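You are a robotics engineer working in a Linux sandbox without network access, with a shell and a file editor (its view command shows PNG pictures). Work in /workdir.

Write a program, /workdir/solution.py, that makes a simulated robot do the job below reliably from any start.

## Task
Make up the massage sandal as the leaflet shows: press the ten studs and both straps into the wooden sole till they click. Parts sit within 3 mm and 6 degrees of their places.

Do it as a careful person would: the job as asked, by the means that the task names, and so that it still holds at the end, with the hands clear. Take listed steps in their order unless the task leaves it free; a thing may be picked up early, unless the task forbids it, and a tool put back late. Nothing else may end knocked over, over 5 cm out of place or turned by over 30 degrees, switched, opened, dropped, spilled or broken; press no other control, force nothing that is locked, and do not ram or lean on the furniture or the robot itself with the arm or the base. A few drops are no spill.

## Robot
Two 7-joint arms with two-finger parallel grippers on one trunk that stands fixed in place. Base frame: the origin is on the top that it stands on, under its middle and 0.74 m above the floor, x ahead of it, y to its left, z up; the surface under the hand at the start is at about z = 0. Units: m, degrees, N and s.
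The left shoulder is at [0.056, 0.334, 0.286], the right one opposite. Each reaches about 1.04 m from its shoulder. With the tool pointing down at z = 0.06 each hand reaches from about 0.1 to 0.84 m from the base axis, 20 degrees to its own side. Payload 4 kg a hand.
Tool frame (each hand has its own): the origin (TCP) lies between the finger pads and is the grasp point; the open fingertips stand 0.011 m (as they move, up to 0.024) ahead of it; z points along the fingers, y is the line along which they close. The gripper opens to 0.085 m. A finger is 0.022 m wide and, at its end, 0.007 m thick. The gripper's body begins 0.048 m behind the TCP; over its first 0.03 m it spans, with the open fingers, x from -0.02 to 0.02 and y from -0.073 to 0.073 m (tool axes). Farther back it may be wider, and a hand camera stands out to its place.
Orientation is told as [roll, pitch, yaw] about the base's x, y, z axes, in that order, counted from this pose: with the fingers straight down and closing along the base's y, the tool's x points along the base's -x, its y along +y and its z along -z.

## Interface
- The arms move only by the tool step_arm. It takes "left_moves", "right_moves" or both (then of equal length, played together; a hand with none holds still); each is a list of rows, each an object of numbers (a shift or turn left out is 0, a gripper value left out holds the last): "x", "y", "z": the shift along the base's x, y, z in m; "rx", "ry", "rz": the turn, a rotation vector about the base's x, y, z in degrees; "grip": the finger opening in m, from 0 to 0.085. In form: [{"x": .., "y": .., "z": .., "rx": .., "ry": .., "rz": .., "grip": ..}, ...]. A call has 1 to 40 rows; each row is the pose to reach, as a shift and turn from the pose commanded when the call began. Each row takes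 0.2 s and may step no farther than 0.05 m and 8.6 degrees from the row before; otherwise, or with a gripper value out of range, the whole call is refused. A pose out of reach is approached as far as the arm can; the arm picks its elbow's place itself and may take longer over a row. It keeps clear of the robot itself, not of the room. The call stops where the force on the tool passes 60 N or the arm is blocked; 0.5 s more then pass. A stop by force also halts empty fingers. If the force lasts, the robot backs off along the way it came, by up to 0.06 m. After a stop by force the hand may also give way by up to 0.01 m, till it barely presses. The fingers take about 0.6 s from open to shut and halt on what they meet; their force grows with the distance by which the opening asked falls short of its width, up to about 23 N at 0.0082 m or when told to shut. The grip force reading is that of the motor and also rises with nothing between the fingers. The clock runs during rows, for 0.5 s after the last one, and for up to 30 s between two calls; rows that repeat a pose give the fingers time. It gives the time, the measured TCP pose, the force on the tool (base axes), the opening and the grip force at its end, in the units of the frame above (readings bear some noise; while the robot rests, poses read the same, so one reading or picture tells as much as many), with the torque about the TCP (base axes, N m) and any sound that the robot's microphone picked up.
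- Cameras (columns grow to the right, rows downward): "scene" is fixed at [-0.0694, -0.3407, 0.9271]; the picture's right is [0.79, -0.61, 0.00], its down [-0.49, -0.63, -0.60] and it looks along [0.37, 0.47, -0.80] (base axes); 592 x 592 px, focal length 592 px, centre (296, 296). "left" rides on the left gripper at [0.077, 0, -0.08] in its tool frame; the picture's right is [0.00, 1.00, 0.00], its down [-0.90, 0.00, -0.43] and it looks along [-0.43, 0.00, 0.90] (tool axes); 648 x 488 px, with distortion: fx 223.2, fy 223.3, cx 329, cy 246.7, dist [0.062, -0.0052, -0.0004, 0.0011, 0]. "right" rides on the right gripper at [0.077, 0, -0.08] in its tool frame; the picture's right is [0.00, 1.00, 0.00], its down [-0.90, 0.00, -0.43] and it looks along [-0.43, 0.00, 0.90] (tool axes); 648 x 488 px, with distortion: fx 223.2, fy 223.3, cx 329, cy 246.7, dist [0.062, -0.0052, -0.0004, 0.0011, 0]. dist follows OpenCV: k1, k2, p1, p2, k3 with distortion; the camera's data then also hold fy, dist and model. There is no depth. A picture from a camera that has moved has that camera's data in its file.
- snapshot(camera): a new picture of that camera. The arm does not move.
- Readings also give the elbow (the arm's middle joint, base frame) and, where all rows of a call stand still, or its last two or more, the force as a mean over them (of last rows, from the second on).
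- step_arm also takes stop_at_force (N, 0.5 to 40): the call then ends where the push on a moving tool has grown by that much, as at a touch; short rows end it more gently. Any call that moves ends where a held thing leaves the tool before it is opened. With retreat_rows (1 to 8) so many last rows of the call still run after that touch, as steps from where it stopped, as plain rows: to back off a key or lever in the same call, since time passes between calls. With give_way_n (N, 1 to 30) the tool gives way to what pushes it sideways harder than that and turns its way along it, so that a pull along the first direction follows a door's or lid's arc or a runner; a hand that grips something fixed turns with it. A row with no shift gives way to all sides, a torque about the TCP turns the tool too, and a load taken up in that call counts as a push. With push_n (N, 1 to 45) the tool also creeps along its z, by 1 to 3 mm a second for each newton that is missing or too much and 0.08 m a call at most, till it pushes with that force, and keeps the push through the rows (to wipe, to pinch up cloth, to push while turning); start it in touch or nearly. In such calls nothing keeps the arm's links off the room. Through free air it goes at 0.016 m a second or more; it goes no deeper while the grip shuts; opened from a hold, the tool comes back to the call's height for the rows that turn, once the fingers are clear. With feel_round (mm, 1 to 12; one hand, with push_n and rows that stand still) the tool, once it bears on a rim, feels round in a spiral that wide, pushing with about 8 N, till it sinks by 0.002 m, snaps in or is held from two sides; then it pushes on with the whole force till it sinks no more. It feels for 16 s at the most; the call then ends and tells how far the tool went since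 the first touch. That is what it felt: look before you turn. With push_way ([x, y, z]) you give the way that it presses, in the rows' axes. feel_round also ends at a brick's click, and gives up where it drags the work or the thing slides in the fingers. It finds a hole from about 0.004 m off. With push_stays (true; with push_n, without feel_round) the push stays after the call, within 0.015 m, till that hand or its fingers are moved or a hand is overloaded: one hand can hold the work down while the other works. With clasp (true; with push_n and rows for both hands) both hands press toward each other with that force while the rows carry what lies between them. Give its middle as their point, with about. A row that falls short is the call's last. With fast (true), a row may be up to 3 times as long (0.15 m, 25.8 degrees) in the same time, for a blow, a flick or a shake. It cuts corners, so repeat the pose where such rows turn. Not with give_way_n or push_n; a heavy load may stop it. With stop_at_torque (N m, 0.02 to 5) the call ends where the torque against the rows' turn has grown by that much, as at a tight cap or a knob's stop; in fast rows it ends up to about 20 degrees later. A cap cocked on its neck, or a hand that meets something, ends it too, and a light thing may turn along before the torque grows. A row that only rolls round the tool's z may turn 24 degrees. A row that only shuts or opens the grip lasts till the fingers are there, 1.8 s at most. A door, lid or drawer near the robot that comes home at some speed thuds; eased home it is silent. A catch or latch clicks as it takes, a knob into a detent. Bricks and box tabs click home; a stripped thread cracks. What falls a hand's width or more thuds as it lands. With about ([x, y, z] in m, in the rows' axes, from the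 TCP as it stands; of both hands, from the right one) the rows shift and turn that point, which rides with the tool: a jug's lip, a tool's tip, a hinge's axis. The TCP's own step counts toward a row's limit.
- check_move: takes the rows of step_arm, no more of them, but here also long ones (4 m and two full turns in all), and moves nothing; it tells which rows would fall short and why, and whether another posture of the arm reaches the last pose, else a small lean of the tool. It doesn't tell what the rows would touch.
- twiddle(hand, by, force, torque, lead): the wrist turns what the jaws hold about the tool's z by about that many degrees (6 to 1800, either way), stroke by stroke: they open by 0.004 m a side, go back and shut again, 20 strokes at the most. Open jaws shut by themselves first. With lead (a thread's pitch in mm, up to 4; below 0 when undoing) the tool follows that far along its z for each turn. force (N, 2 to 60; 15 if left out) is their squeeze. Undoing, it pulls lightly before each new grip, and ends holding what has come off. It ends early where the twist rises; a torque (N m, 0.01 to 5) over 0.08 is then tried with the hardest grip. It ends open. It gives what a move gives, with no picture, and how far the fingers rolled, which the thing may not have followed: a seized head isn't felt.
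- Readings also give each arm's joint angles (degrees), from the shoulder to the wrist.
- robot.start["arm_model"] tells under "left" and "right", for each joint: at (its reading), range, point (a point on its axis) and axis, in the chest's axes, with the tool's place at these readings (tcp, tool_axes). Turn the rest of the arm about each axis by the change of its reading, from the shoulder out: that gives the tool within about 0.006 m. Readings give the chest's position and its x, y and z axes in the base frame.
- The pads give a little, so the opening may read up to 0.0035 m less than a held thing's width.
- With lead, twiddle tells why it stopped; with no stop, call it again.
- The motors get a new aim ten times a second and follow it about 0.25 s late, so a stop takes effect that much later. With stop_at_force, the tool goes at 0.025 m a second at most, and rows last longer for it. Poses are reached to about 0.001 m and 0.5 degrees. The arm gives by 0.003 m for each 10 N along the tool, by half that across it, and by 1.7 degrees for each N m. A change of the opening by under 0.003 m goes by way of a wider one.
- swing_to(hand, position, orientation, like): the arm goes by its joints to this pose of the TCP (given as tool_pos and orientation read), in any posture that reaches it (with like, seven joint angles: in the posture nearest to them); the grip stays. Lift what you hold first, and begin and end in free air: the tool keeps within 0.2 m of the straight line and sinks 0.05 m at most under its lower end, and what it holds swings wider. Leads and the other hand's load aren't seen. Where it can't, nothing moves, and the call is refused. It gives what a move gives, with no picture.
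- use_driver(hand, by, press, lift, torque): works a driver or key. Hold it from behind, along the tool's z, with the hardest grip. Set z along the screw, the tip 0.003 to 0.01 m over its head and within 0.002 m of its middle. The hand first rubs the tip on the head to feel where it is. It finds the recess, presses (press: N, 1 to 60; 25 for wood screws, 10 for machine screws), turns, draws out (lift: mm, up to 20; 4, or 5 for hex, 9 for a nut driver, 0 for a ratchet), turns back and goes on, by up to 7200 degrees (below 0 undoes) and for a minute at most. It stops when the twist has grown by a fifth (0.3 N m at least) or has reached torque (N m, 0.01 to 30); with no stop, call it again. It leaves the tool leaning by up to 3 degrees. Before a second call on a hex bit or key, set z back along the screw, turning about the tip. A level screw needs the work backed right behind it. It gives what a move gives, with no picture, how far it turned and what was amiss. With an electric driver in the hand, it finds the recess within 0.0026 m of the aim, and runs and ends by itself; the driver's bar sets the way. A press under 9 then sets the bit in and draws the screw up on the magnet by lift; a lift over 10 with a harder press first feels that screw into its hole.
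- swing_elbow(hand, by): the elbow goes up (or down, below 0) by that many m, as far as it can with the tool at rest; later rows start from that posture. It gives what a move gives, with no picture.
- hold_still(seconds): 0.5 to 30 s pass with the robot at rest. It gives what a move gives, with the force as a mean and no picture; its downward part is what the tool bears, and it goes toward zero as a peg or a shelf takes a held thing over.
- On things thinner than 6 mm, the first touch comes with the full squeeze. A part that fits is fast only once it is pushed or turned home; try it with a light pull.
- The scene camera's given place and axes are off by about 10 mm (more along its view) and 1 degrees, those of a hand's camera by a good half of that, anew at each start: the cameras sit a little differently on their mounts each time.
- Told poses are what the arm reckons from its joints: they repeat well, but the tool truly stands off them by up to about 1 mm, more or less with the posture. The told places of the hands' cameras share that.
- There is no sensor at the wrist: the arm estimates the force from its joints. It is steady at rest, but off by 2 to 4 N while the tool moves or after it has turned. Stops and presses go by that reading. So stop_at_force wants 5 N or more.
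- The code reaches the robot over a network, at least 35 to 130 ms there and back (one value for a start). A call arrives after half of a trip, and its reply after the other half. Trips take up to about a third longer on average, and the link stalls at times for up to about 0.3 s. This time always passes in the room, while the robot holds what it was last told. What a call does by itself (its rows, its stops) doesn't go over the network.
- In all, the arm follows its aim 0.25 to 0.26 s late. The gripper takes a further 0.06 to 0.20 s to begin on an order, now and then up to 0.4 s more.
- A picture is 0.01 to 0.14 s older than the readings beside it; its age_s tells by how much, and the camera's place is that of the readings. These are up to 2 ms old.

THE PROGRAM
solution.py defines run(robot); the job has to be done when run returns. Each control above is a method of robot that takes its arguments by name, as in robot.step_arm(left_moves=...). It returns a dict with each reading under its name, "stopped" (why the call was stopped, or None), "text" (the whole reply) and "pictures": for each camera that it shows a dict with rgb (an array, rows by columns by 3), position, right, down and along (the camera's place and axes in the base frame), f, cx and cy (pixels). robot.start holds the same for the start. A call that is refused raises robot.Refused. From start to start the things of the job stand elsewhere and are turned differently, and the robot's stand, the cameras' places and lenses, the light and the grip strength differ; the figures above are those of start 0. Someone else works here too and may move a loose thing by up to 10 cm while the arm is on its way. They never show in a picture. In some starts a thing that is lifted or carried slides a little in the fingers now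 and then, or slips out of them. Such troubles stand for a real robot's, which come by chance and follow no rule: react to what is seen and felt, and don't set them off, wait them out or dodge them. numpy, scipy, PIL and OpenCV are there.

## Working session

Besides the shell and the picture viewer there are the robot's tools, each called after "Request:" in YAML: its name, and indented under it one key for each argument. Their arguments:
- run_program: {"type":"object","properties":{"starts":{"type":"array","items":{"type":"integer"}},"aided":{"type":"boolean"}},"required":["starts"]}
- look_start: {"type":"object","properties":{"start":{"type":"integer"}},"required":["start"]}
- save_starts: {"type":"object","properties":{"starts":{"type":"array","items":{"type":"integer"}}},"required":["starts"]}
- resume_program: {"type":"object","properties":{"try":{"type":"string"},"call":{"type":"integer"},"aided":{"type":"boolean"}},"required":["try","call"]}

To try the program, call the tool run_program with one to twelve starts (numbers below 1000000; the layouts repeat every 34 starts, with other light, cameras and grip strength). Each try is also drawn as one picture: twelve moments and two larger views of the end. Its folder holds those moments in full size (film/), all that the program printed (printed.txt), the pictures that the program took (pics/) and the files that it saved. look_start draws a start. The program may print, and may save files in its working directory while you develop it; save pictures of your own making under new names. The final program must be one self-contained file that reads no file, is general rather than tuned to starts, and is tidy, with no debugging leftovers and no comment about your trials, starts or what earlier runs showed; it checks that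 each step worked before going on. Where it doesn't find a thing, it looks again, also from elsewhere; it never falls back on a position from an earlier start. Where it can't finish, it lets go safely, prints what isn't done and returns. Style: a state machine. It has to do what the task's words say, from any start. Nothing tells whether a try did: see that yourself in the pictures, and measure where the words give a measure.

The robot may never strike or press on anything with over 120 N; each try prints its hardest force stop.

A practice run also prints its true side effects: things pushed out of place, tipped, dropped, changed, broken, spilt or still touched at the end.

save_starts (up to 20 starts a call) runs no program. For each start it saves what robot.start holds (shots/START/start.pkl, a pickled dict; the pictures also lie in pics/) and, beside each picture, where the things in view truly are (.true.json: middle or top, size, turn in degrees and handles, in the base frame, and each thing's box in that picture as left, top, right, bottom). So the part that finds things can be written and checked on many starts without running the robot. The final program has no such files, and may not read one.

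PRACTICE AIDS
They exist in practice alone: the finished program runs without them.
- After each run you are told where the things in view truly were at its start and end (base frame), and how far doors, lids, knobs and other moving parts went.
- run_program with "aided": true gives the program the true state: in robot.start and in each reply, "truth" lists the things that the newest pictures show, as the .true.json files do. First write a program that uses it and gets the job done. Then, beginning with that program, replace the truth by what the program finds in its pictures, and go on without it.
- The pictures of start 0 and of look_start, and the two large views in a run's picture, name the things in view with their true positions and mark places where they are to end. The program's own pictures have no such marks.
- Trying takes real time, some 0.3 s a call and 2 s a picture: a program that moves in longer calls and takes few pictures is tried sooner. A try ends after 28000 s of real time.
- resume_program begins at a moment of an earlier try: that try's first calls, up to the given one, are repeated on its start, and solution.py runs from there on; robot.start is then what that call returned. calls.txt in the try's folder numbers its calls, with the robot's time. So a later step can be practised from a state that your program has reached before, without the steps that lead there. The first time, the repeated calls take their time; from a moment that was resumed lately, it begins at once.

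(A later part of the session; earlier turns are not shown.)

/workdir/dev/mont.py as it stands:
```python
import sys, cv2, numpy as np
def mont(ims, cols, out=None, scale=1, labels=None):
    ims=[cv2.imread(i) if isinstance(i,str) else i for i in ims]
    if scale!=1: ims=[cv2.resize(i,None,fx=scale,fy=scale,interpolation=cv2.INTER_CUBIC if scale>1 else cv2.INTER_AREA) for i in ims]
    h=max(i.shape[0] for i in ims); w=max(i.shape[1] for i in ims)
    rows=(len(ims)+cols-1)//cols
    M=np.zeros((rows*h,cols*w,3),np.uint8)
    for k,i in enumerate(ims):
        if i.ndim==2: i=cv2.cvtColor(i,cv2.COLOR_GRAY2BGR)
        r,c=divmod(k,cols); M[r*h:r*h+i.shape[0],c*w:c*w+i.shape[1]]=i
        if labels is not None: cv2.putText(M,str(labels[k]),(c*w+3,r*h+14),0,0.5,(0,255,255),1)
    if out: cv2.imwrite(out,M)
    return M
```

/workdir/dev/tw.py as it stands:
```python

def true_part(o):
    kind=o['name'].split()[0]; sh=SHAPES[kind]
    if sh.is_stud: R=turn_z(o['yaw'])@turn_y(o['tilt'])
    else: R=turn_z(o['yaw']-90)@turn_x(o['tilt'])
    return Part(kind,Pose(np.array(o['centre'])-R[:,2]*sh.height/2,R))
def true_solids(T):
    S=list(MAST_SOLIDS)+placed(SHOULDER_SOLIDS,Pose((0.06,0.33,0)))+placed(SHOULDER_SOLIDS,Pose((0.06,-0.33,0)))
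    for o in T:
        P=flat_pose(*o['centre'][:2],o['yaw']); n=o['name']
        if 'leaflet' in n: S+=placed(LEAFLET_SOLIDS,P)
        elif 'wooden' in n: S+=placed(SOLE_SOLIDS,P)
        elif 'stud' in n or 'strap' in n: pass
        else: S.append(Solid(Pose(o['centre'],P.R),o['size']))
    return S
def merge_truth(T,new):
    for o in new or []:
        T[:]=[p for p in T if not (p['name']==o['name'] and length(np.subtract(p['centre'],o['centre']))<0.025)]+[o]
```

```bash
cd /workdir && cat dev/logger.py dev/off.py dev/res.py dev/restore.py; ls runs | tail -20; ls runs/013_start31
```

```text
# ==== dev logging
import pickle, traceback
LOG=open('log.txt','w'); PICS=[]; TAG=['']; TRUTH=[]; CLOCK=[0]; JOB=[]; MOMENTS=[]
def log(*a): _print('%6.1f'%CLOCK[0],*a,file=LOG,flush=True)
_print=print
def print(*a): log('!!!',*a); _print('%d'%CLOCK[0],*[str(x)[:110] for x in a])
def r1(x): return np.round(np.asarray(x,float),1).tolist()
def pp(p): return p and (p.p,p.R)
def ss(S): return [(pp(s.pose),2*s.half,s.radius) for s in S]
def pdesc(p): return p and '%s %s tilt %.0f az %.0f yaw %.0f floor %.1f'%(p.kind,r1(p.middle*1000),p.tilt,heading(p.pose.R[:,2]),heading(p.pose.R[:,0]),p.floor*1000)
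def tnear(kind,p):
    c=[o for o in (PICS[-1].get('truth') or []) if o['name'].startswith(kind)]
    if c: o=min(c,key=lambda o:length(o['centre']-p)); return 'TRUE d',r1((o['centre']-p)*1000),o['yaw'],o['tilt']
    return ()
class Spy:
    def __init__(s,r):
        s._r=r; s.start=r.start; s.Refused=r.Refused; s.n=0
        PICS.append(dict(tag='start',read={k:x for k,x in r.start.items() if k!='pictures'}))
    def __getattr__(s,name):
        def f(**k):
            s.n+=1
            try: r=getattr(s._r,name)(**k)
            except s.Refused as e: log('REFUSED',name,str(e)[:200]); s.n-=1; raise
            CLOCK[0]=r.get('clock',CLOCK[0])
            if name=='snapshot':
                PICS.append(dict(tag=TAG[0],call=s.n,cam=k['camera'],pic=r['pictures'][k['camera']],truth=r.get('truth')))
            return r
        return f
_follow,_look=Arm.follow,Arm.look
def follow(s,poses,grip=None,**k):
    _follow(s,poses,grip,**k); l=s.reading
    ex=[x[:110] for x in l['text'].split('\n') if not x.startswith(('left_','right_','chest','clock')) and 'joints allow' not in x]
    log('  #%d'%s.robot.n,s.name[0],len(poses),r1(poses[-1].p*1000),'err',r1((s.pose.p-poses[-1].p)*1000),r1(length(poses[-1].turn_to(s.pose))),'F',r1(s.read('force')),'gap',r1(s.gap*1000),'j3',round(s.read('joint angles')[2]),' '.join('%s=%s'%(a[:6],b) for a,b in k.items() if a!='push_way'),ex or '')
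def look(s):
    v=_look(s); PICS[-1]['read']={k:x for k,x in s.reading.items() if k not in ('pictures','truth')}; PICS[-1]['mount']=pp(s.camera_mount); v.index=len(PICS)-1
    log('  pic',v.index,s.name,TAG[0],[x for x in s.reading['text'].split('\n') if 'heard' in x] or ''); return v
Arm.follow,Arm.look=follow,look
def _state(name):
    f=getattr(Job,name)
    def g(s):
        if CLOCK[0]>LIMIT[0]: _print('DEV CUTOFF'); return State.DONE
        TAG[0]=name; sc=s.scene; t=time.process_time()
        MOMENTS.append(dict(state=name,pic=len(PICS),call=s.robot.n,step=s.step,sole=pp(sc.sole),tall=ss(sc.tall),boards=ss(sc.boards),mat=getattr(sc,'mat',None),loose=[(p.kind,pp(p.pose)) for p in sc.loose],fitted=set(sc.fitted),
            part=sc.loose.index(s.part) if s.part in sc.loose else None,arm=s.arm.name,aims=[pp(a.aim) for a in s.arms],mounts=[pp(a.camera_mount) for a in s.arms],views=[v.index for v in s.views],failures=[(a.name,pp(p)) for a,p in s.failures],
            plan=s.plan and (pp(s.plan.grasp.tool),s.plan.grasp[1:],pp(s.plan.pick),pp(s.plan.place))))
        log('==',name,'m%d'%(len(MOMENTS)-1),s.step); r=f(s)
        if name=='take_stock':
            for p in sc.loose: log('   found',pdesc(p))
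            log('   boards',[r1(b.pose.p*1000) for b in sc.boards],'tall',[(r1(b.pose.p*1000),r1(b.half*2000)) for b in sc.tall[9:]],'cpu %.1f'%(time.process_time()-t))
        if name in ('inspect','approach'): log('   part',pdesc(s.part),*tnear(s.part.kind,s.part.middle))
        if name=='make_plan' and s.plan: pl=s.plan; log('   plan %s c%.1f w%d/%d a%.0f lean %.0f>%.0f %s'%(pl.arm.name,pl.cost,pl.grasp.width*1000,pl.grasp.opening*1000,lean_of(pl.grasp.tool),lean_of(pl.pick),lean_of(pl.place),'IN' if pl.inserts else r1(pl.place.p*1000)),'cpu %.1f'%(time.process_time()-t))
        if name=='carry': h=Part(s.part.kind,s.arm.pose@s.plan.grasp.tool.inverse()); T=tnear(h.kind,h.middle); T and log('   held, in tool axes',r1(np.array(T[1])@s.arm.pose.R),T[2:],'yaw %.0f'%heading(h.pose.R[:,0]))
        if name=='confirm': h=sc.seated(s.step); log('   seated',*tnear(h.kind,h.middle))
        return r
    setattr(Job,name,g)
for _s in State:
    if _s is not State.DONE: _state(_s.name.lower())
_sight,_like,_cal=sight_sole,likeness,calibrate_camera
def sight_sole(v,e=None):
    r=_sight(v,e); log('   sole',v.index,r and (r1(r.sole.p[:2]*1000),r1(heading(r.sole.R[:,0])),len(r.holes),int(r.filled.sum())),*(tnear('wooden',r.sole.p+[0,0,0.014]) if r else ())); return r
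def likeness(p,P):
    r=_like(p,P)
    if TAG[0]!='take_stock': log('   likeness %.2f'%r,len(P),pdesc(p) if r<0.7 else '')
    return r
def calibrate_camera(a,S):
    r=_cal(a,S); log('   calibrated',a.name,r,r1(a.camera_mount.p*1000)); return r
LIMIT=[1100]
def main(robot): Job(robot).run()
def run(robot):
    try: main(Spy(robot))
    except Exception: log(traceback.format_exc()); _print(traceback.format_exc()[-500:])
    finally:
        for e in PICS[1:]: e['pic']=dict(e['pic'],rgb=None)
        pickle.dump((PICS,MOMENTS),open('log.pkl','wb'))
import sys,glob,pickle,time,os
sys.path.insert(0,'/workdir/dev')
exec(compile(''.join(open(f).read() for f in sorted(glob.glob('/workdir/src/*.py'))),'/workdir/dev/sol.py','exec'))
open('/workdir/dev/sol.py','w').write(''.join(open(f).read() for f in sorted(glob.glob('/workdir/src/*.py'))))
exec(open('/workdir/dev/tw.py').read())
from mont import mont
from truth import things
np.set_printoptions(precision=2,suppress=True,linewidth=170)
def r1(x): return np.round(np.asarray(x,float),1).tolist()
DATA=sorted(glob.glob('/workdir/runs/00[89]_*'),key=lambda d:int(d.split('start')[1]))
def load(d,want=lambda i,e:True):
    L=pickle.load(open(d+'/log.pkl','rb'))
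    class R: start=L[0]['read']
    arms={n:Arm(R,n) for n in ('left','right')}; V=[]; T=[]; merge_truth(T,R.start.get('truth'))
    for i,e in enumerate(L):
        if 'pic' not in e or 'read' not in e: continue
        a=arms[e['cam']]; a.reading=e['read']; a.camera_mount=Pose(*e['mount']); merge_truth(T,e['truth'])
        if want(i,e):
            v=View(e['pic'],a); v.tag=e['tag']; v.truth=e['truth']; v.index=i; v.tool=a.pose; v.call=e['call']; V.append(v)
    for a in arms.values(): a.aim=a.parking
    return arms,V,T
PAL=dict(red=(0,0,255),blue=(255,80,0),yellow=(0,255,255),black=(255,0,255),brown=(0,110,255),mat=(0,70,0),wood=(90,120,120),white=(200,200,200))
def labels(v): return np.clip(sum(v.colours[k][...,None]*np.array(c,np.float32) for k,c in PAL.items()),0,255).astype(np.uint8)
def crop(im,uv,r,s):
    return cv2.warpAffine(im,np.array([[s,0,(r-uv[0])*s],[0,s,(r-uv[1])*s]],float),(int(2*r*s),int(2*r*s)),flags=cv2.INTER_LINEAR)
def draw(im,v,part,uv,r,s,col=(255,255,255)):
    m=np.zeros(im.shape[:2],np.uint8)
    for h in part.shape.hulls: cv2.fillConvexPoly(m,cv2.convexHull(np.round((v.project(part.pose.apply(h))-uv+r)*s).astype(np.int32)),1)
    cv2.drawContours(im,cv2.findContours(m,cv2.RETR_LIST,cv2.CHAIN_APPROX_NONE)[0],-1,col,1); return im
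def tparts(T): return [true_part(o) for o in T if 'stud' in o['name'] or 'strap' in o['name']]
def target(v,T):
    _,k,x,y=v.tag.split(); return min([p for p in tparts(T) if p.kind==k],key=lambda p:length(p.middle[:2]-[float(x),float(y)]))
def bgr(v): return v.rgb[...,::-1].copy()
def recal(arms,V):
    out={}
    for a in arms.values():
        a.camera_mount=Pose(); S=[sight_sole(v) for v in V if v.arm is a and v.tag=='cal']
        if None in S: print('missed sighting')
        S=[s for s in S if s]
        if S: out[a.name]=calibrate_camera(a,S)
    return out
def fill(v,hulls):
    m=np.zeros(v.rgb.shape[:2],np.uint8)
    for h in hulls: cv2.fillConvexPoly(m,cv2.convexHull(np.round(v.project(h)).astype(np.int32)),1)
    return m
def best_sole(V):
    S=[s for s in map(sight_sole,V) if s]; return min(S,key=lambda s:length(s.view.camera.p-s.sole.p)).sole
def true_scene(k):
    class R: start=pickle.load(open(f'/workdir/shots/{k}/start.pkl','rb'))
    arms=[Arm(R,'left'),Arm(R,'right')]
    for a in arms: a.aim=a.parking
    T=things(k); sc=Scene(arms)
    o=[o for o in T if 'wooden' in o['name']][0]; sc.sole=flat_pose(*o['centre'][:2],o['yaw'])
    sh=([o['centre'] for o in T if 'shoe' in o['name']]+[(0.478,-0.33)])[0]; sc.tall=true_solids([o for o in T if 'leaf' in o['name']])+placed([block((-135,135),(-70,70),(0,15)),block((-130,130),(-53,53),(0,165),50)],flat_pose(*sh[:2],0)); sc.boards=[BOARD.placed(flat_pose(*o['centre'][:2],o['yaw'])) for o in T if 'board' in o['name']]
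    sc.mat=((BENCH[:,1]>-0.44)&(BENCH[:,1]<0.76)&(BENCH[:,0]>0.008)&(BENCH[:,0]<0.7)).reshape(BENCH_SHAPE); sc.loose=[]
    for o in T:
        if 'stud' in o['name'] and o['tilt']>20: o=dict(o,yaw=o['yaw']-90)
        if 'stud' in o['name'] or 'strap' in o['name']: sc.loose.append(true_part(o))
    return sc
def lean(p): return round(angle_between(p.R[:,2],-UP))
def pdesc(pl): return pl and '%s c%.1f w%d/%d a%d lean %d>%d %s'%(pl.arm.name[0],pl.cost,pl.grasp.width*1000,pl.grasp.opening*1000,lean(pl.grasp.tool),lean(pl.pick),lean(pl.place),'IN' if pl.inserts else np.round(pl.place.p[:2],2))
exec(open('/workdir/dev/restore.py').read())
class Run:
    def __init__(s,name):
        s.d='/workdir/runs/'+name; s.P,s.M=pickle.load(open(s.d+'/log.pkl','rb'))
        class R: start=s.P[0]['read']
        s.R=R; s.files=sorted(f for f in glob.glob(s.d+'/pics/*.png') if '/000_' not in f)[-(len(s.P)-1):]
    def job(s,m): s.j=restore(s.R,s.M[m]); return s.j
    def view(s,i,j=None):
        e=s.P[i]
        if j is None: a=Arm(s.R,e['cam']); a.camera_mount=Pose(*e['mount'])
        else: a=[a for a in j.arms if a.name==e['cam']][0]
        a.reading=e['read']; v=View(dict(e['pic'],rgb=cv2.imread(s.files[i-1])[...,::-1].copy()),a); v.truth=e['truth']; v.index=i; v.tool=a.pose; v.tag=e['tag']; return v
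# usage: res.py rundir moment [extra.py] [simseconds]
import sys,pickle,base64,zlib,os
P,M=pickle.load(open('/workdir/runs/'+sys.argv[1]+'/log.pkl','rb')); m=M[int(sys.argv[2])]
st={k:v for k,v in P[0]['read'].items() if k!='truth'}
s='\nimport base64,zlib\nST0,MOM=pickle.loads(zlib.decompress(base64.b64decode(%r)))\n'%base64.b64encode(zlib.compress(pickle.dumps((st,m))))
s+='''
def go_on(j): j.run(State[MOM['state'].upper()])
def main(robot):
    robot.start={**ST0,**robot.start}; PICS[0]['read']={k:x for k,x in robot.start.items() if k!='pictures'}; robot.n=MOM['call']; CLOCK[0]=robot.start.get('clock',0); LIMIT[0]=CLOCK[0]+%s
    go_on(restore(robot,MOM))
'''%([a for a in sys.argv[3:] if a.isdigit()]+['300'])[0]
open('/tmp/res_part.py','w').write(s)
os.system('/workdir/dev/build.sh dev/logger.py dev/restore.py /tmp/res_part.py '+' '.join(a for a in sys.argv[3:] if not a.isdigit())); print(m['state'],'call',m['call'])

def PP(p): return p and Pose(*p)
def restore(robot,m):
    j=Job(robot); sc=j.scene; S=lambda L:[Solid(PP(p),s,r) for p,s,r in L]
    sc.sole,sc.tall,sc.boards,sc.mat,sc.fitted=PP(m['sole']),S(m['tall']),S(m['boards']),m['mat'],set(m['fitted']); sc.loose=[Part(k,PP(p)) for k,p in m['loose']]
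    j.part=None if m['part'] is None else sc.loose[m['part']]; j.step=m['step']; j.uncalibrated=[]
    A={a.name:a for a in j.arms}; j.arm=A[m['arm']]; j.failures=[(A[a],PP(p)) for a,p in m['failures']]
    for a,aim,mo in zip(j.arms,m['aims'],m['mounts']): a.aim=PP(aim); a.camera_mount=PP(mo)
    if m['plan']:
        t,g,pk,pl=m['plan'][:4]; j.plan=Plan(0,j.arm,Grasp(PP(t),*g),PP(pk),PP(pl),j.step is not None and length((PP(pl)@PP(t).inverse()).p-sc.seated(j.step).pose.p)<0.01)
        if m['state'] in ('carry','insert','set_down'): j.holding=True; j.arm.load=j.plan.grasp.tool.local(np.vstack(j.part.shape.hulls))
    return j
009_start4
009_start5
010_start2
010_start27
010_start32
010_start6
011_start27
012_start27
013_start0
013_start10
013_start11
013_start15
013_start17
013_start19
013_start24
013_start29
013_start3
013_start30
013_start31
013_start4
calls.txt
film
film.png
log.pkl
log.txt
pics
printed.txt
solution.py
```

```bash
cd /workdir && cat runs/013_start31/printed.txt; grep -n -B22 -A8 '!!!' runs/013_start31/log.txt | head -120 | cut -c1-230; ls runs/013_start0 runs/013_start3
```

```text
481 SET_DOWN: the hand did not come away freely: stopped in row 4 (left hand): the arm was blocked (hand on someth
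483 RECOVER: the hand did not come away freely: stopped in row 2 (left hand): the arm was blocked (hand on somethi
486 RECOVER: the hand did not come away freely: stopped in row 2 (left hand): the arm was blocked (hand on somethi
488 RECOVER: the hand did not come away freely: stopped in row 2 (left hand): the arm was blocked (hand on somethi
490 RECOVER: the hand did not come away freely: stopped in row 2 (left hand): the arm was blocked (hand on somethi
493 RECOVER: the hand did not come away freely: stopped in row 2 (left hand): the arm was blocked (hand on somethi
495 RECOVER: the hand did not come away freely: stopped in row 2 (left hand): the arm was blocked (hand on somethi
498 RECOVER: the hand did not come away freely: stopped in row 2 (left hand): the arm was blocked (hand on somethi
500 RECOVER: the hand did not come away freely: stopped in row 2 (left hand): the arm was blocked (hand on somethi
503 RECOVER: the hand did not come away freely: stopped in row 2 (left hand): the arm was blocked (hand on somethi
505 RECOVER: the hand did not come away freely: stopped in row 2 (left hand): the arm was blocked (hand on somethi
507 RECOVER: the hand did not come away freely: stopped in row 2 (left hand): the arm was blocked (hand on somethi
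510 RECOVER: the hand did not come away freely: stopped in row 2 (left hand): the arm was blocked (hand on somethi
512 RECOVER: the hand did not come away freely: stopped in row 2 (left hand): the arm was blocked (hand on somethi
515 RECOVER: the hand did not come away freely: stopped in row 2 (left hand): the arm was blocked (hand on somethi
517 RECOVER: the hand did not come away freely: stopped in row 2 (left hand): the arm was blocked (hand on somethi
519 RECOVER: the hand did not come away freely: stopped in row 2 (left hand): the arm was blocked (hand on somethi
522 RECOVER: the hand did not come away freely: stopped in row 2 (left hand): the arm was blocked (hand on somethi
524 RECOVER: the hand did not come away freely: stopped in row 2 (left hand): the arm was blocked (hand on somethi
527 RECOVER: the hand did not come away freely: stopped in row 2 (left hand): the arm was blocked (hand on somethi
529 RECOVER: the hand did not come away freely: stopped in row 2 (left hand): the arm was blocked (hand on somethi
531 RECOVER: the hand did not come away freely: stopped in row 2 (left hand): the arm was blocked (hand on somethi
534 RECOVER: the hand did not come away freely: stopped in row 2 (left hand): the arm was blocked (hand on somethi
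534 Not done: these parts are not pressed in: yellow, yellow, black, brown.
417- 455.8    likeness 0.90 1 
418- 455.8    part yellow [536.4, 589.2, 7.0] tilt 90 az 120 yaw 120 floor 0.0 TRUE d [0.6, -0.2, 0.0] -150.0 90
419- 455.8 == pick m78 8
420- 458.9   #234 l 3 [528.9, 602.4, 24.6] err [0.9, 0.3, 0.5] 0.3 F [1.8, 0.6, -1.8] gap 27.2 j3 -23 stop_a=10 
421- 459.9   #235 l 2 [528.9, 602.4, 24.6] err [-0.1, -0.3, -0.4] 0.5 F [2.1, 0.9, -1.4] gap 27.2 j3 -23  
422- 461.0   #236 l 1 [528.9, 602.4, 24.6] err [-0.0, -0.3, -0.4] 0.4 F [2.4, 0.4, -0.8] gap 13.6 j3 -23  
423- 462.6   #237 l 5 [528.9, 602.4, 74.6] err [0.1, 0.6, -0.0] 0.4 F [1.1, -0.1, -2.7] gap 13.6 j3 -24  
424- 462.6 == set_down m79 8
425- 466.9   #238 l 18 [547.3, 575.2, 80.2] err [0.0, -0.1, -0.5] 0.4 F [-0.2, 0.3, -4.9] gap 13.6 j3 18  
426- 469.5   #239 l 3 [547.3, 575.2, 33.2] err [-0.4, -0.2, -0.6] 0.4 F [-0.5, 0.5, -1.1] gap 13.6 j3 18 stop_a=10 
427- 471.0   #240 l 1 [547.3, 575.2, 32.7] err [-0.2, 0.0, -0.8] 0.4 F [0.2, 0.4, -0.2] gap 13.6 j3 18  
428- 472.5   #241 l 1 [547.3, 575.2, 32.2] err [-0.2, 0.0, -0.3] 0.4 F [0.6, 0.1, 0.2] gap 13.6 j3 18  
429- 473.3   #242 l 1 [547.3, 575.2, 31.7] err [-0.3, 0.0, 0.0] 0.4 F [0.7, 1.0, 0.2] gap 13.6 j3 18  
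430- 474.0   #243 l 1 [547.3, 575.2, 31.2] err [-0.3, -0.2, -0.8] 0.4 F [-0.2, 0.1, 0.3] gap 13.6 j3 18  
431- 474.8   #244 l 1 [547.3, 575.2, 30.7] err [-0.3, -0.2, -0.1] 0.4 F [-0.1, 0.0, -0.2] gap 13.6 j3 18  
432- 475.6   #245 l 1 [547.3, 575.2, 30.2] err [-0.2, 0.0, -0.6] 0.4 F [-0.4, 0.7, 1.0] gap 13.6 j3 18  
433- 476.3   #246 l 1 [547.3, 575.2, 29.7] err [-0.2, 0.0, 0.0] 0.4 F [-0.4, 0.9, 1.0] gap 13.6 j3 18  
434- 477.1   #247 l 1 [547.3, 575.2, 29.2] err [0.0, 0.0, 0.4] 0.4 F [0.1, 0.3, 3.0] gap 13.6 j3 18  
435- 477.8   #248 l 1 [547.3, 575.2, 28.7] err [0.0, 0.0, 0.9] 0.5 F [-0.1, 0.6, 3.5] gap 13.6 j3 18  
436- 478.6   #249 l 1 [547.3, 575.2, 29.6] err [0.0, 0.0, 0.0] 0.1 F [-0.2, 0.9, 1.9] gap 13.6 j3 18  
437- 479.7   #250 l 1 [547.3, 575.2, 29.6] err [-0.1, 0.0, -0.1] 0.1 F [0.1, 1.0, 0.4] gap 21.6 j3 18  
438- 481.1   #251 l 5 [572.0, 560.5, 70.5] err [-15.8, 5.5, -18.0] 0.5 F [-0.5, 0.7, -1.0] gap 21.6 j3 17  ['the left wrist leant on something, up to 56 N', 'hardest press of base, trunk or arm so far: 55 N', 'stops so far: 1', 's
439: 481.1 !!! SET_DOWN: the hand did not come away freely: stopped in row 4 (left hand): the arm was blocked (hand on something outside); the commanded pose is now the measured one
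440- 481.1 == recover m80 8
441- 481.8   #252 l 1 [556.2, 566.0, 52.5] err [0.0, 0.0, 0.1] 0.1 F [-0.5, 0.9, -1.0] gap 21.6 j3 17  ['the left wrist leant on something, up to 8 N', 'hardest press of base, trunk or arm so far: 55 N', 'stops so far: 1']
442- 482.6   #253 l 1 [556.2, 566.0, 52.5] err [0.2, 0.0, -0.1] 0.0 F [-0.7, 0.3, -0.8] gap 21.6 j3 17  ['the left wrist leant on something, up to 8 N', 'hardest press of base, trunk or arm so far: 55 N', 'stops so far: 1']
443- 483.5   #254 l 5 [581.3, 551.5, 93.3] err [-28.9, 13.0, -37.9] 0.8 F [-0.4, -0.7, -0.6] gap 21.6 j3 17  ['the left wrist leant on something, up to 63 N', 'hardest press of base, trunk or arm so far: 63 N', 'stops so far: 2', 
444: 483.5 !!! RECOVER: the hand did not come away freely: stopped in row 2 (left hand): the arm was blocked (hand on something outside); the commanded pose is now the measured one
445- 483.5 == recover m81 8
446- 484.3   #255 l 1 [552.4, 564.5, 55.4] err [-0.1, 0.1, 0.0] 0.0 F [-0.6, -0.4, -0.4] gap 21.6 j3 17  ['hardest press of base, trunk or arm so far: 63 N', 'stops so far: 2']
447- 485.0   #256 l 1 [552.4, 564.5, 55.4] err [-0.1, 0.1, 0.0] 0.0 F [-1.0, -0.4, -0.4] gap 21.6 j3 17  ['hardest press of base, trunk or arm so far: 63 N', 'stops so far: 2']
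448- 486.0   #257 l 5 [578.1, 550.2, 95.8] err [-28.9, 13.0, -38.0] 0.8 F [0.2, -0.1, -1.7] gap 21.6 j3 17  ['the left wrist leant on something, up to 57 N', 'hardest press of base, trunk or arm so far: 63 N', 'stops so far: 3', '
449: 486.0 !!! RECOVER: the hand did not come away freely: stopped in row 2 (left hand): the arm was blocked (hand on something outside); the commanded pose is now the measured one
450- 486.0 == recover m82 8
451- 486.7   #258 l 1 [549.2, 563.2, 57.8] err [-0.1, 0.0, 0.0] 0.0 F [0.1, 0.2, -1.7] gap 21.6 j3 17  ['the left wrist leant on something, up to 8 N', 'hardest press of base, trunk or arm so far: 63 N', 'stops so far: 3']
452- 487.6   #259 l 1 [549.2, 563.2, 57.8] err [-0.1, -0.1, 0.0] 0.0 F [0.1, 0.2, -1.6] gap 21.6 j3 17  ['the left wrist leant on something, up to 8 N', 'hardest press of base, trunk or arm so far: 63 N', 'stops so far: 3']
453- 488.5   #260 l 5 [575.5, 549.1, 97.9] err [-29.3, 13.1, -38.0] 0.6 F [-0.3, -0.1, -1.9] gap 21.6 j3 17  ['the left wrist leant on something, up to 49 N', 'hardest press of base, trunk or arm so far: 63 N', 'stops so far: 4', 
454: 488.5 !!! RECOVER: the hand did not come away freely: stopped in row 2 (left hand): the arm was blocked (hand on something outside); the commanded pose is now the measured one
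455- 488.5 == recover m83 8
456- 489.3   #261 l 1 [546.2, 562.2, 59.9] err [0.0, 0.0, 0.1] 0.0 F [-0.3, 0.0, -1.5] gap 21.6 j3 17  ['the left wrist leant on something, up to 7 N', 'hardest press of base, trunk or arm so far: 63 N', 'stops so far: 4']
457- 490.0   #262 l 1 [546.2, 562.2, 59.9] err [0.0, 0.0, 0.1] 0.0 F [-0.2, 0.0, -1.4] gap 21.6 j3 17  ['the left wrist leant on something, up to 8 N', 'hardest press of base, trunk or arm so far: 63 N', 'stops so far: 4']
458- 490.9   #263 l 5 [572.9, 548.2, 99.8] err [-28.8, 13.2, -38.3] 0.6 F [0.0, 0.0, -1.6] gap 21.6 j3 17  ['the left wrist leant on something, up to 52 N', 'hardest press of base, trunk or arm so far: 63 N', 'stops so far: 5', 's
459: 490.9 !!! RECOVER: the hand did not come away freely: stopped in row 2 (left hand): the arm was blocked (hand on something outside); the commanded pose is now the measured one
460- 490.9 == recover m84 8
461- 491.7   #264 l 1 [544.1, 561.4, 61.5] err [-0.1, 0.0, 0.1] 0.0 F [0.1, 0.1, -1.7] gap 21.6 j3 17  ['the left wrist leant on something, up to 7 N', 'hardest press of base, trunk or arm so far: 63 N', 'stops so far: 5']
462- 492.4   #265 l 1 [544.1, 561.4, 61.5] err [-0.1, 0.0, 0.1] 0.0 F [0.1, 0.0, -1.7] gap 21.6 j3 17  ['the left wrist leant on something, up to 7 N', 'hardest press of base, trunk or arm so far: 63 N', 'stops so far: 5']
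463- 493.3   #266 l 5 [571.3, 547.6, 101.1] err [-29.6, 13.2, -38.0] 0.5 F [-0.2, 0.7, -1.5] gap 21.6 j3 17  ['the left wrist leant on something, up to 52 N', 'hardest press of base, trunk or arm so far: 63 N', 'stops so far: 6', 
464: 493.3 !!! RECOVER: the hand did not come away freely: stopped in row 2 (left hand): the arm was blocked (hand on something outside); the commanded pose is now the measured one
465- 493.3 == recover m85 8
466- 494.1   #267 l 1 [541.7, 560.8, 63.1] err [0.0, 0.0, 0.0] 0.0 F [0.0, 0.7, -1.5] gap 21.6 j3 17  ['the left wrist leant on something, up to 7 N', 'hardest press of base, trunk or arm so far: 63 N', 'stops so far: 6']
467- 494.8   #268 l 1 [541.7, 560.8, 63.1] err [0.0, 0.0, 0.0] 0.0 F [0.1, 0.7, -1.5] gap 21.6 j3 17  ['the left wrist leant on something, up to 7 N', 'hardest press of base, trunk or arm so far: 63 N', 'stops so far: 6']
468- 495.7   #269 l 5 [569.2, 547.0, 102.5] err [-30.3, 12.9, -37.0] 0.7 F [-0.4, -0.3, -1.8] gap 21.6 j3 17  ['the left wrist leant on something, up to 53 N', 'hardest press of base, trunk or arm so far: 63 N', 'stops so far: 7',
469: 495.7 !!! RECOVER: the hand did not come away freely: stopped in row 2 (left hand): the arm was blocked (hand on something outside); the commanded pose is now the measured one
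470- 495.7 == recover m86 8
471- 496.4   #270 l 1 [538.9, 559.9, 65.5] err [-0.1, 0.0, 0.1] 0.0 F [-0.5, 0.1, -1.5] gap 21.6 j3 17  ['the left wrist leant on something, up to 7 N', 'hardest press of base, trunk or arm so far: 63 N', 'stops so far: 7']
472- 497.2   #271 l 1 [538.9, 559.9, 65.5] err [-0.1, 0.0, 0.1] 0.0 F [-0.5, 0.1, -1.5] gap 21.6 j3 17  ['the left wrist leant on something, up to 7 N', 'hardest press of base, trunk or arm so far: 63 N', 'stops so far: 7']
473- 498.1   #272 l 5 [566.9, 546.2, 104.6] err [-30.2, 12.3, -37.3] 0.4 F [-0.5, -0.1, -1.3] gap 21.6 j3 17  ['the left wrist leant on something, up to 58 N', 'hardest press of base, trunk or arm so far: 63 N', 'stops so far: 8',
474: 498.1 !!! RECOVER: the hand did not come away freely: stopped in row 2 (left hand): the arm was blocked (hand on something outside); the commanded pose is now the measured one
475- 498.1 == recover m87 8
476- 498.9   #273 l 1 [536.7, 558.5, 67.3] err [0.0, 0.5, -0.2] 0.1 F [-0.8, -0.7, -0.9] gap 21.6 j3 17  ['hardest press of base, trunk or arm so far: 63 N', 'stops so far: 8']
477- 499.6   #274 l 1 [536.7, 558.5, 67.3] err [0.0, 0.5, -0.2] 0.1 F [-0.8, -0.5, -0.8] gap 21.6 j3 17  ['hardest press of base, trunk or arm so far: 63 N', 'stops so far: 8']
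478- 500.5   #275 l 5 [565.0, 544.9, 106.2] err [-30.7, 13.0, -36.9] 0.5 F [-0.8, -0.1, -0.5] gap 21.6 j3 17  ['the left wrist leant on something, up to 56 N', 'hardest press of base, trunk or arm so far: 63 N', 'stops so far: 9',
479: 500.5 !!! RECOVER: the hand did not come away freely: stopped in row 2 (left hand): the arm was blocked (hand on something outside); the commanded pose is now the measured one
480- 500.5 == recover m88 8
481- 501.3   #276 l 1 [534.3, 557.9, 69.3] err [-0.3, 0.2, -0.2] 0.2 F [-0.3, 0.6, -0.9] gap 21.6 j3 17  ['hardest press of base, trunk or arm so far: 63 N', 'stops so far: 9']
482- 502.1   #277 l 1 [534.3, 557.9, 69.3] err [-0.3, 0.2, -0.2] 0.2 F [-0.1, 0.3, -0.9] gap 21.6 j3 17  ['hardest press of base, trunk or arm so far: 63 N', 'stops so far: 9']
483- 503.0   #278 l 5 [562.9, 544.4, 108.0] err [-31.2, 12.7, -36.3] 0.7 F [0.2, 0.2, -1.0] gap 21.6 j3 17  ['the left wrist leant on something, up to 49 N', 'hardest press of base, trunk or arm so far: 63 N', 'stops so far: 10', 
484: 503.0 !!! RECOVER: the hand did not come away freely: stopped in row 2 (left hand): the arm was blocked (hand on something outside); the commanded pose is now the measured one
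485- 503.0 == recover m89 8
486- 503.8   #279 l 1 [531.7, 557.1, 71.7] err [-0.1, 0.0, 0.0] 0.0 F [0.4, 0.2, -0.9] gap 21.6 j3 17  ['the left wrist leant on something, up to 7 N', 'hardest press of base, trunk or arm so far: 63 N', 'stops so far: 10']
487- 504.5   #280 l 1 [531.7, 557.1, 71.7] err [-0.1, 0.0, 0.0] 0.0 F [0.4, 0.3, -0.9] gap 21.6 j3 17  ['the left wrist leant on something, up to 7 N', 'hardest press of base, trunk or arm so far: 63 N', 'stops so far: 10']
488- 505.5   #281 l 5 [560.8, 543.7, 110.1] err [-32.0, 12.5, -36.4] 0.7 F [-0.9, -0.2, -0.6] gap 21.6 j3 17  ['the left wrist leant on something, up to 58 N', 'hardest press of base, trunk or arm so far: 63 N', 'stops so far: 11'
489: 505.5 !!! RECOVER: the hand did not come away freely: stopped in row 2 (left hand): the arm was blocked (hand on something outside); the commanded pose is now the measured one
490- 505.5 == recover m90 8
491- 506.2   #282 l 1 [528.8, 556.2, 73.7] err [0.0, 0.0, 0.0] 0.0 F [-1.0, 0.0, -0.7] gap 21.6 j3 17  ['the left wrist leant on something, up to 8 N', 'hardest press of base, trunk or arm so far: 63 N', 'stops so far: 11']
492- 507.0   #283 l 1 [528.8, 556.2, 73.7] err [0.0, 0.0, 0.0] 0.0 F [-0.9, 0.0, -0.7] gap 21.6 j3 17  ['the left wrist leant on something, up to 8 N', 'hardest press of base, trunk or arm so far: 63 N', 'stops so far: 11']
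493- 507.9   #284 l 5 [558.4, 543.0, 111.8] err [-32.4, 12.0, -35.6] 0.6 F [0.7, -0.3, -1.5] gap 21.6 j3 17  ['the left wrist leant on something, up to 52 N', 'hardest press of base, trunk or arm so far: 63 N', 'stops so far: 12',
494: 507.9 !!! RECOVER: the hand did not come away freely: stopped in row 2 (left hand): the arm was blocked (hand on something outside); the commanded pose is now the measured one
495- 507.9 == recover m91 8
496- 508.6   #285 l 1 [526.0, 555.0, 76.2] err [0.0, 0.0, 0.0] 0.0 F [0.3, -0.4, -1.4] gap 21.6 j3 17  ['the left wrist leant on something, up to 6 N', 'hardest press of base, trunk or arm so far: 63 N', 'stops so far: 12']
497- 509.4   #286 l 1 [526.0, 555.0, 76.2] err [0.0, 0.0, 0.0] 0.0 F [0.3, -0.4, -1.4] gap 21.6 j3 17  ['the left wrist leant on something, up to 6 N', 'hardest press of base, trunk or arm so far: 63 N', 'stops so far: 12']
498- 510.3   #287 l 5 [556.0, 541.9, 114.0] err [-32.3, 12.5, -35.8] 0.5 F [0.0, -0.4, -1.6] gap 21.6 j3 17  ['the left wrist leant on something, up to 57 N', 'hardest press of base, trunk or arm so far: 63 N', 'stops so far: 13',
499: 510.3 !!! RECOVER: the hand did not come away freely: stopped in row 2 (left hand): the arm was blocked (hand on something outside); the commanded pose is now the measured one
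500- 510.3 == recover m92 8
501- 511.0   #288 l 1 [523.7, 554.4, 78.2] err [0.0, -0.1, 0.0] 0.0 F [0.1, -0.5, -1.7] gap 21.6 j3 17  ['the left wrist leant on something, up to 8 N', 'hardest press of base, trunk or arm so far: 63 N', 'stops so far: 13']
502- 511.8   #289 l 1 [523.7, 554.4, 78.2] err [0.0, -0.1, 0.0] 0.0 F [0.2, -0.5, -1.7] gap 21.6 j3 17  ['the left wrist leant on something, up to 8 N', 'hardest press of base, trunk or arm so far: 63 N', 'stops so far: 13']
503- 512.7   #290 l 5 [554.1, 541.4, 115.7] err [-33.0, 12.0, -35.4] 0.7 F [-0.5, 0.5, -0.8] gap 21.6 j3 17  ['the left wrist leant on something, up to 59 N', 'hardest press of base, trunk or arm so far: 63 N', 'stops so far: 14',
504: 512.7 !!! RECOVER: the hand did not come away freely: stopped in row 2 (left hand): the arm was blocked (hand on something outside); the commanded pose is now the measured one
505- 512.7 == recover m93 8
506- 513.4   #291 l 1 [521.1, 553.4, 80.3] err [0.0, 0.0, 0.0] 0.0 F [-0.5, 0.8, -0.8] gap 21.6 j3 17  ['the left wrist leant on something, up to 8 N', 'hardest press of base, trunk or arm so far: 63 N', 'stops so far: 14']
507- 514.2   #292 l 1 [521.1, 553.4, 80.3] err [0.0, 0.0, 0.0] 0.0 F [-0.6, 0.7, -0.8] gap 21.6 j3 17  ['the left wrist leant on something, up to 8 N', 'hardest press of base, trunk or arm so far: 63 N', 'stops so far: 14']
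508- 515.1   #293 l 5 [551.9, 540.6, 117.5] err [-32.9, 12.2, -35.3] 0.5 F [0.8, 0.8, -0.9] gap 21.6 j3 18  ['the left wrist leant on something, up to 54 N', 'hardest press of base, trunk or arm so far: 63 N', 'stops so far: 15', 
509: 515.1 !!! RECOVER: the hand did not come away freely: stopped in row 2 (left hand): the arm was blocked (hand on something outside); the commanded pose is now the measured one
510- 515.1 == recover m94 8
511- 515.8   #294 l 1 [519.0, 552.8, 82.2] err [0.0, 0.1, 0.0] 0.0 F [0.7, 0.7, -0.8] gap 21.6 j3 18  ['the left wrist leant on something, up to 7 N', 'hardest press of base, trunk or arm so far: 63 N', 'stops so far: 15']
512- 516.6   #295 l 1 [519.0, 552.8, 82.2] err [0.0, 0.1, 0.0] 0.0 F [0.6, 0.7, -0.8] gap 21.6 j3 18  ['the left wrist leant on something, up to 7 N', 'hardest press of base, trunk or arm so far: 63 N', 'stops so far: 15']
513- 517.5   #296 l 5 [550.2, 540.0, 119.2] err [-33.7, 12.1, -34.6] 0.6 F [0.7, 0.3, -0.2] gap 21.6 j3 18  ['the left wrist leant on something, up to 58 N', 'hardest press of base, trunk or arm so far: 63 N', 'stops so far: 16', 
514: 517.5 !!! RECOVER: the hand did not come away freely: stopped in row 2 (left hand): the arm was blocked (hand on something outside); the commanded pose is now the measured one
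515- 517.5 == recover m95 8
516- 518.2   #297 l 1 [516.5, 552.1, 84.6] err [0.0, 0.0, 0.0] 0.0 F [0.8, 0.4, -0.2] gap 21.6 j3 18  ['the left wrist leant on something, up to 8 N', 'hardest press of base, trunk or arm so far: 63 N', 'stops so far: 16']
517- 519.0   #298 l 1 [516.5, 552.1, 84.6] err [0.0, 0.0, 0.0] 0.0 F [0.7, 0.4, -0.2] gap 21.6 j3 18  ['the left wrist leant on something, up to 7 N', 'hardest press of base, trunk or arm so far: 63 N', 'stops so far: 16']
518- 519.9   #299 l 5 [548.1, 539.4, 121.2] err [-33.7, 12.0, -34.6] 0.5 F [-1.0, -0.7, -0.7] gap 21.6 j3 18  ['the left wrist leant on something, up to 53 N', 'hardest press of base, trunk or arm so far: 63 N', 'stops so far: 17'
519: 519.9 !!! RECOVER: the hand did not come away freely: stopped in row 2 (left hand): the arm was blocked (hand on something outside); the commanded pose is now the measured one
520- 519.9 == recover m96 8
521- 520.6   #300 l 1 [514.4, 551.4, 86.6] err [0.1, -0.2, 0.0] 0.1 F [-1.1, -0.1, -1.3] gap 21.6 j3 18  ['hardest press of base, trunk or arm so far: 63 N', 'stops so far: 17']
522- 521.4   #301 l 1 [514.4, 551.4, 86.6] err [0.1, -0.2, 0.0] 0.1 F [-1.1, 0.0, -1.2] gap 21.6 j3 18  ['hardest press of base, trunk or arm so far: 63 N', 'stops so far: 17']
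523- 522.3   #302 l 5 [546.3, 538.8, 123.0] err [-34.1, 11.4, -34.2] 0.5 F [-1.0, -1.1, -1.3] gap 21.6 j3 18  ['the left wrist leant on something, up to 45 N', 'hardest press of base, trunk or arm so far: 63 N', 'stops so far: 18'
524: 522.3 !!! RECOVER: the hand did not come away freely: stopped in row 2 (left hand): the arm was blocked (hand on something outside); the commanded pose is now the measured one
525- 522.3 == recover m97 8
526- 523.0   #303 l 1 [512.2, 550.2, 88.8] err [-0.1, 0.0, 0.0] 0.0 F [-0.8, -1.0, -1.7] gap 21.6 j3 18  ['the left wrist leant on something, up to 7 N', 'hardest press of base, trunk or arm so far: 63 N', 'stops so far: 18']
527- 523.8   #304 l 1 [512.2, 550.2, 88.8] err [-0.1, 0.0, 0.0] 0.0 F [-0.7, -1.2, -1.8] gap 21.6 j3 18  ['the left wrist leant on something, up to 7 N', 'hardest press of base, trunk or arm so far: 63 N', 'stops so far: 18']
528- 524.7   #305 l 5 [544.5, 537.8, 124.9] err [-35.6, 11.2, -33.2] 0.8 F [0.8, 1.3, -1.8] gap 21.6 j3 18  ['the left wrist leant on something, up to 51 N', 'hardest press of base, trunk or arm so far: 63 N', 'stops so far: 19', 
529: 524.7 !!! RECOVER: the hand did not come away freely: stopped in row 2 (left hand): the arm was blocked (hand on something outside); the commanded pose is now the measured one
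530- 524.7 == recover m98 8
531- 525.4   #306 l 1 [508.9, 549.0, 91.7] err [0.0, 0.0, 0.1] 0.1 F [0.4, 1.2, -1.6] gap 21.6 j3 18  ['the left wrist leant on something, up to 30 N', 'hardest press of base, trunk or arm so far: 63 N', 'stops so far: 19']
532- 526.2   #307 l 1 [508.9, 549.0, 91.7] err [-0.1, 0.0, 0.2] 0.1 F [0.6, 0.9, -1.8] gap 21.6 j3 18  ['the left wrist leant on something, up to 32 N', 'hardest press of base, trunk or arm so far: 63 N', 'stops so far: 19']
533- 527.0   #308 l 5 [541.7, 536.8, 127.4] err [-34.1, 11.6, -34.0] 0.4 F [0.9, 1.9, -1.4] gap 21.6 j3 18  ['the left wrist leant on something, up to 62 N', 'hardest press of base, trunk or arm so far: 63 N', 'stops so far: 20', 
534: 527.0 !!! RECOVER: the hand did not come away freely: stopped in row 2 (left hand): the arm was blocked (hand on something outside); the commanded pose is now the measured one
535- 527.0 == recover m99 8
536- 527.8   #309 l 1 [507.6, 548.4, 93.4] err [0.1, 0.0, -0.1] 0.0 F [0.8, 1.8, -1.4] gap 21.6 j3 18  ['the left wrist leant on something, up to 8 N', 'hardest press of base, trunk or arm so far: 63 N', 'stops so far: 20']
runs/013_start0:
log.txt
pics
printed.txt
solution.py

runs/013_start3:
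log.txt
pics
printed.txt
solution.py
```

View /workdir/runs/013_start31/film.png

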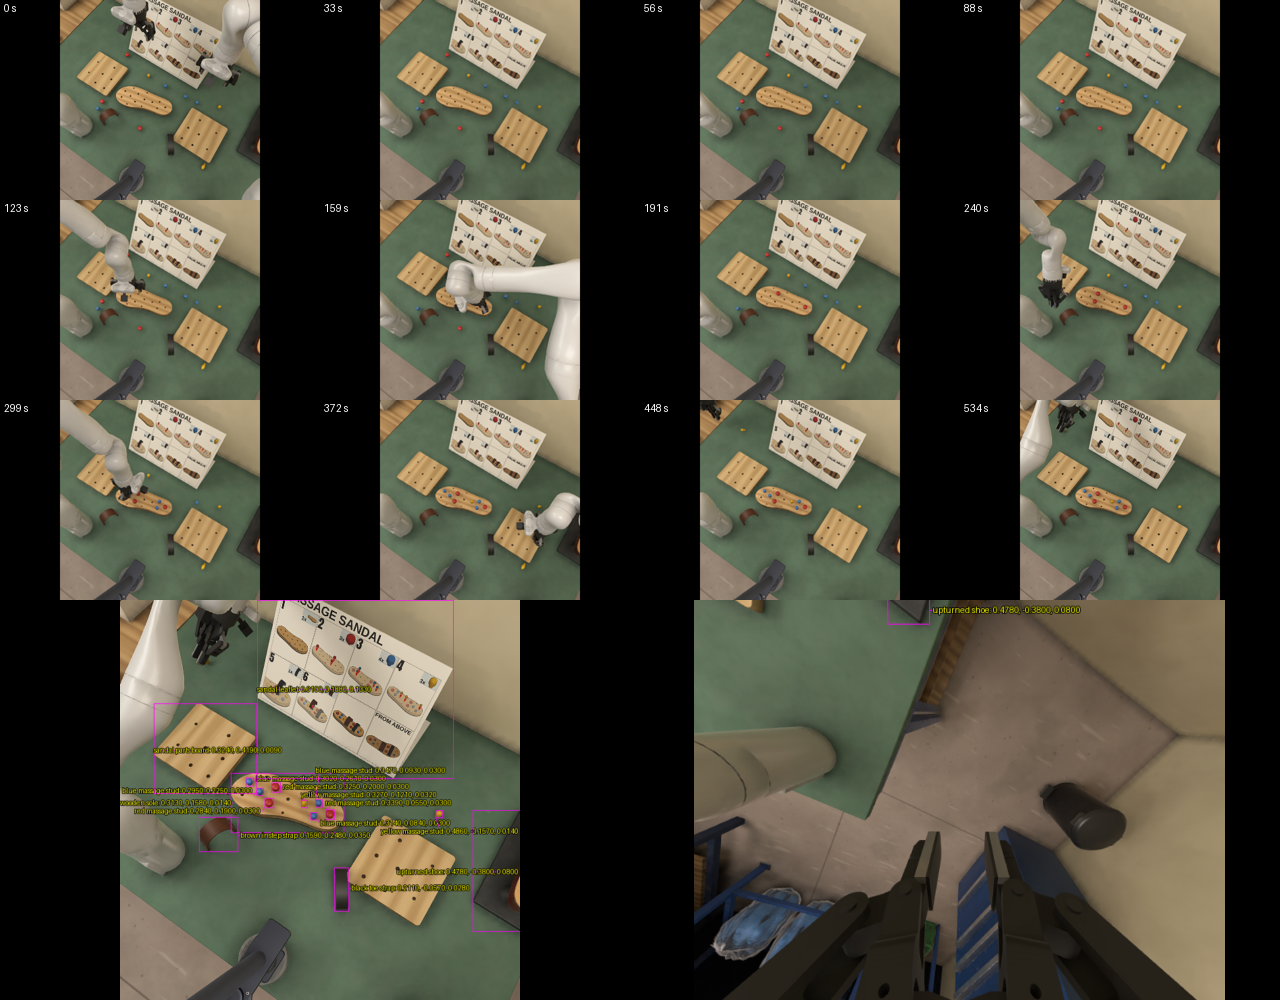

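```bash
cd /workdir && tail -3 runs/013_start0/log.txt | cut -c1-200; tail -2 runs/013_start3/log.txt | cut -c1-200; cat runs/013_start0/printed.txt | tail -3; for k in 0 3 4 10 11 24 29; do echo == $k; tail -1 runs/013_start$k/log.txt | cut -c1-100; grep '!!!' runs/013_start$k/log.txt | cut -c1-150 | head -5; done; grep -h -o "the \(left\|right\) [a-z ]* leant on something" runs/013_*/log.txt | sort | uniq -c
```

```text
 823.5    boards [[323.4, -142.8, 9.0], [323.8, 406.8, 9.0]] tall [([598.8, 107.1, 132.0], [428.0, 336.0, 14.0]), ([647.3, 106.5, 65.0], [420.0, 97.0, 130.0]), ([482.0, -382.0, 7.5], [270.0, 126.0, 15
 823.5 == choose m71 2
 823.5 == inspect m72 2
 834.0 == choose m112 9
 834.0 == inspect m113 10
613 MAKE_PLAN: no grasp reaches the red part
691 MAKE_PLAN: no grasp reaches the red part
771 MAKE_PLAN: no grasp reaches the red part
== 0
 823.5 == inspect m72 2
 213.8 !!! CARRY: the left arm fell short on its way: stopped in row 11 (left hand): the held thing left the tool; the commanded pose is now the measu
 292.1 !!! MAKE_PLAN: no grasp reaches the red part
 369.7 !!! MAKE_PLAN: no grasp reaches the red part
 452.6 !!! MAKE_PLAN: no grasp reaches the red part
 532.7 !!! MAKE_PLAN: no grasp reaches the red part
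== 3
 834.0 == inspect m113 10
 561.9 !!! INSPECT: the left arm fell short on its way: stopped in row 10 (left hand): the arm was blocked (hand on something outside); the commanded 
 566.0 !!! RECOVER: the hand did not come away freely: stopped in row 5 (left hand): the arm was blocked (hand on something outside); the commanded po
 616.3 !!! CHOOSE: no loose yellow part is in sight
 704.1 !!! INSPECT: the left arm fell short on its way: stopped in row 9 (left hand): the arm was blocked (hand on something outside); the commanded p
 707.4 !!! RECOVER: the hand did not come away freely: None
== 4
 886.0   pic 111 right survey 
 171.8 !!! CARRY: the right arm found no free way
 611.0 !!! INSPECT: the right arm found no free way
 695.2 !!! INSPECT: the right arm found no free way
 712.0 !!! SURVEY: the right arm fell short on its way: None
 797.6 !!! INSPECT: the right arm found no free way
== 10
 817.0   pic 112 left inspect 
 163.8 !!! PICK: the red part is not in the fingers as it should be
 316.2 !!! INSPECT: the left arm fell short on its way: stopped in row 9 (left hand): the arm was blocked (hand on something outside); the commanded p
 683.0 !!! SET_DOWN: the left arm fell short on its way: stopped in row 19 (left hand): the arm was blocked; the commanded pose is now the measured on
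 685.1 !!! SET_DOWN: the left arm fell short on its way: stopped in row 3 (left hand): the force on the tool passed its limit at 60 N (the readings ar
 687.3 !!! SET_DOWN: the left arm fell short on its way: stopped in row 3 (left hand): the force on the tool passed its limit at 60 N (the readings ar
== 11
 840.4 == press m63 0
 176.9 !!! PRESS: the hand cannot get over the part's place
 246.2 !!! PRESS: the hand cannot get over the part's place
 316.2 !!! PRESS: the hand cannot get over the part's place
 384.2 !!! PRESS: the hand cannot get over the part's place
 452.6 !!! PRESS: the hand cannot get over the part's place
== 24
 790.9 == recover m103 9
 470.8 !!! MAKE_PLAN: no grasp reaches the yellow part
 549.2 !!! MAKE_PLAN: no grasp reaches the yellow part
 631.7 !!! MAKE_PLAN: no grasp reaches the yellow part
 710.9 !!! MAKE_PLAN: no grasp reaches the yellow part
 790.9 !!! MAKE_PLAN: no grasp reaches the yellow part
== 29
 801.2 == inspect m98 6
 359.4 !!! INSPECT: the right arm fell short on its way: None
 364.9 !!! RECOVER: the hand did not come away freely: stopped in row 5 (right hand): the arm was blocked (hand on something outside); the commanded p
 368.0 !!! RECOVER: the hand did not come away freely: None
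 372.0 !!! RECOVER: the right arm fell short on its way: stopped in row 6 (right hand): the force on the tool passed its limit at 60 N (the readings a
 474.6 !!! APPROACH: the left arm found no free way
      3 the left forearm leant on something
     99 the left wrist leant on something
      5 the right forearm leant on something
```

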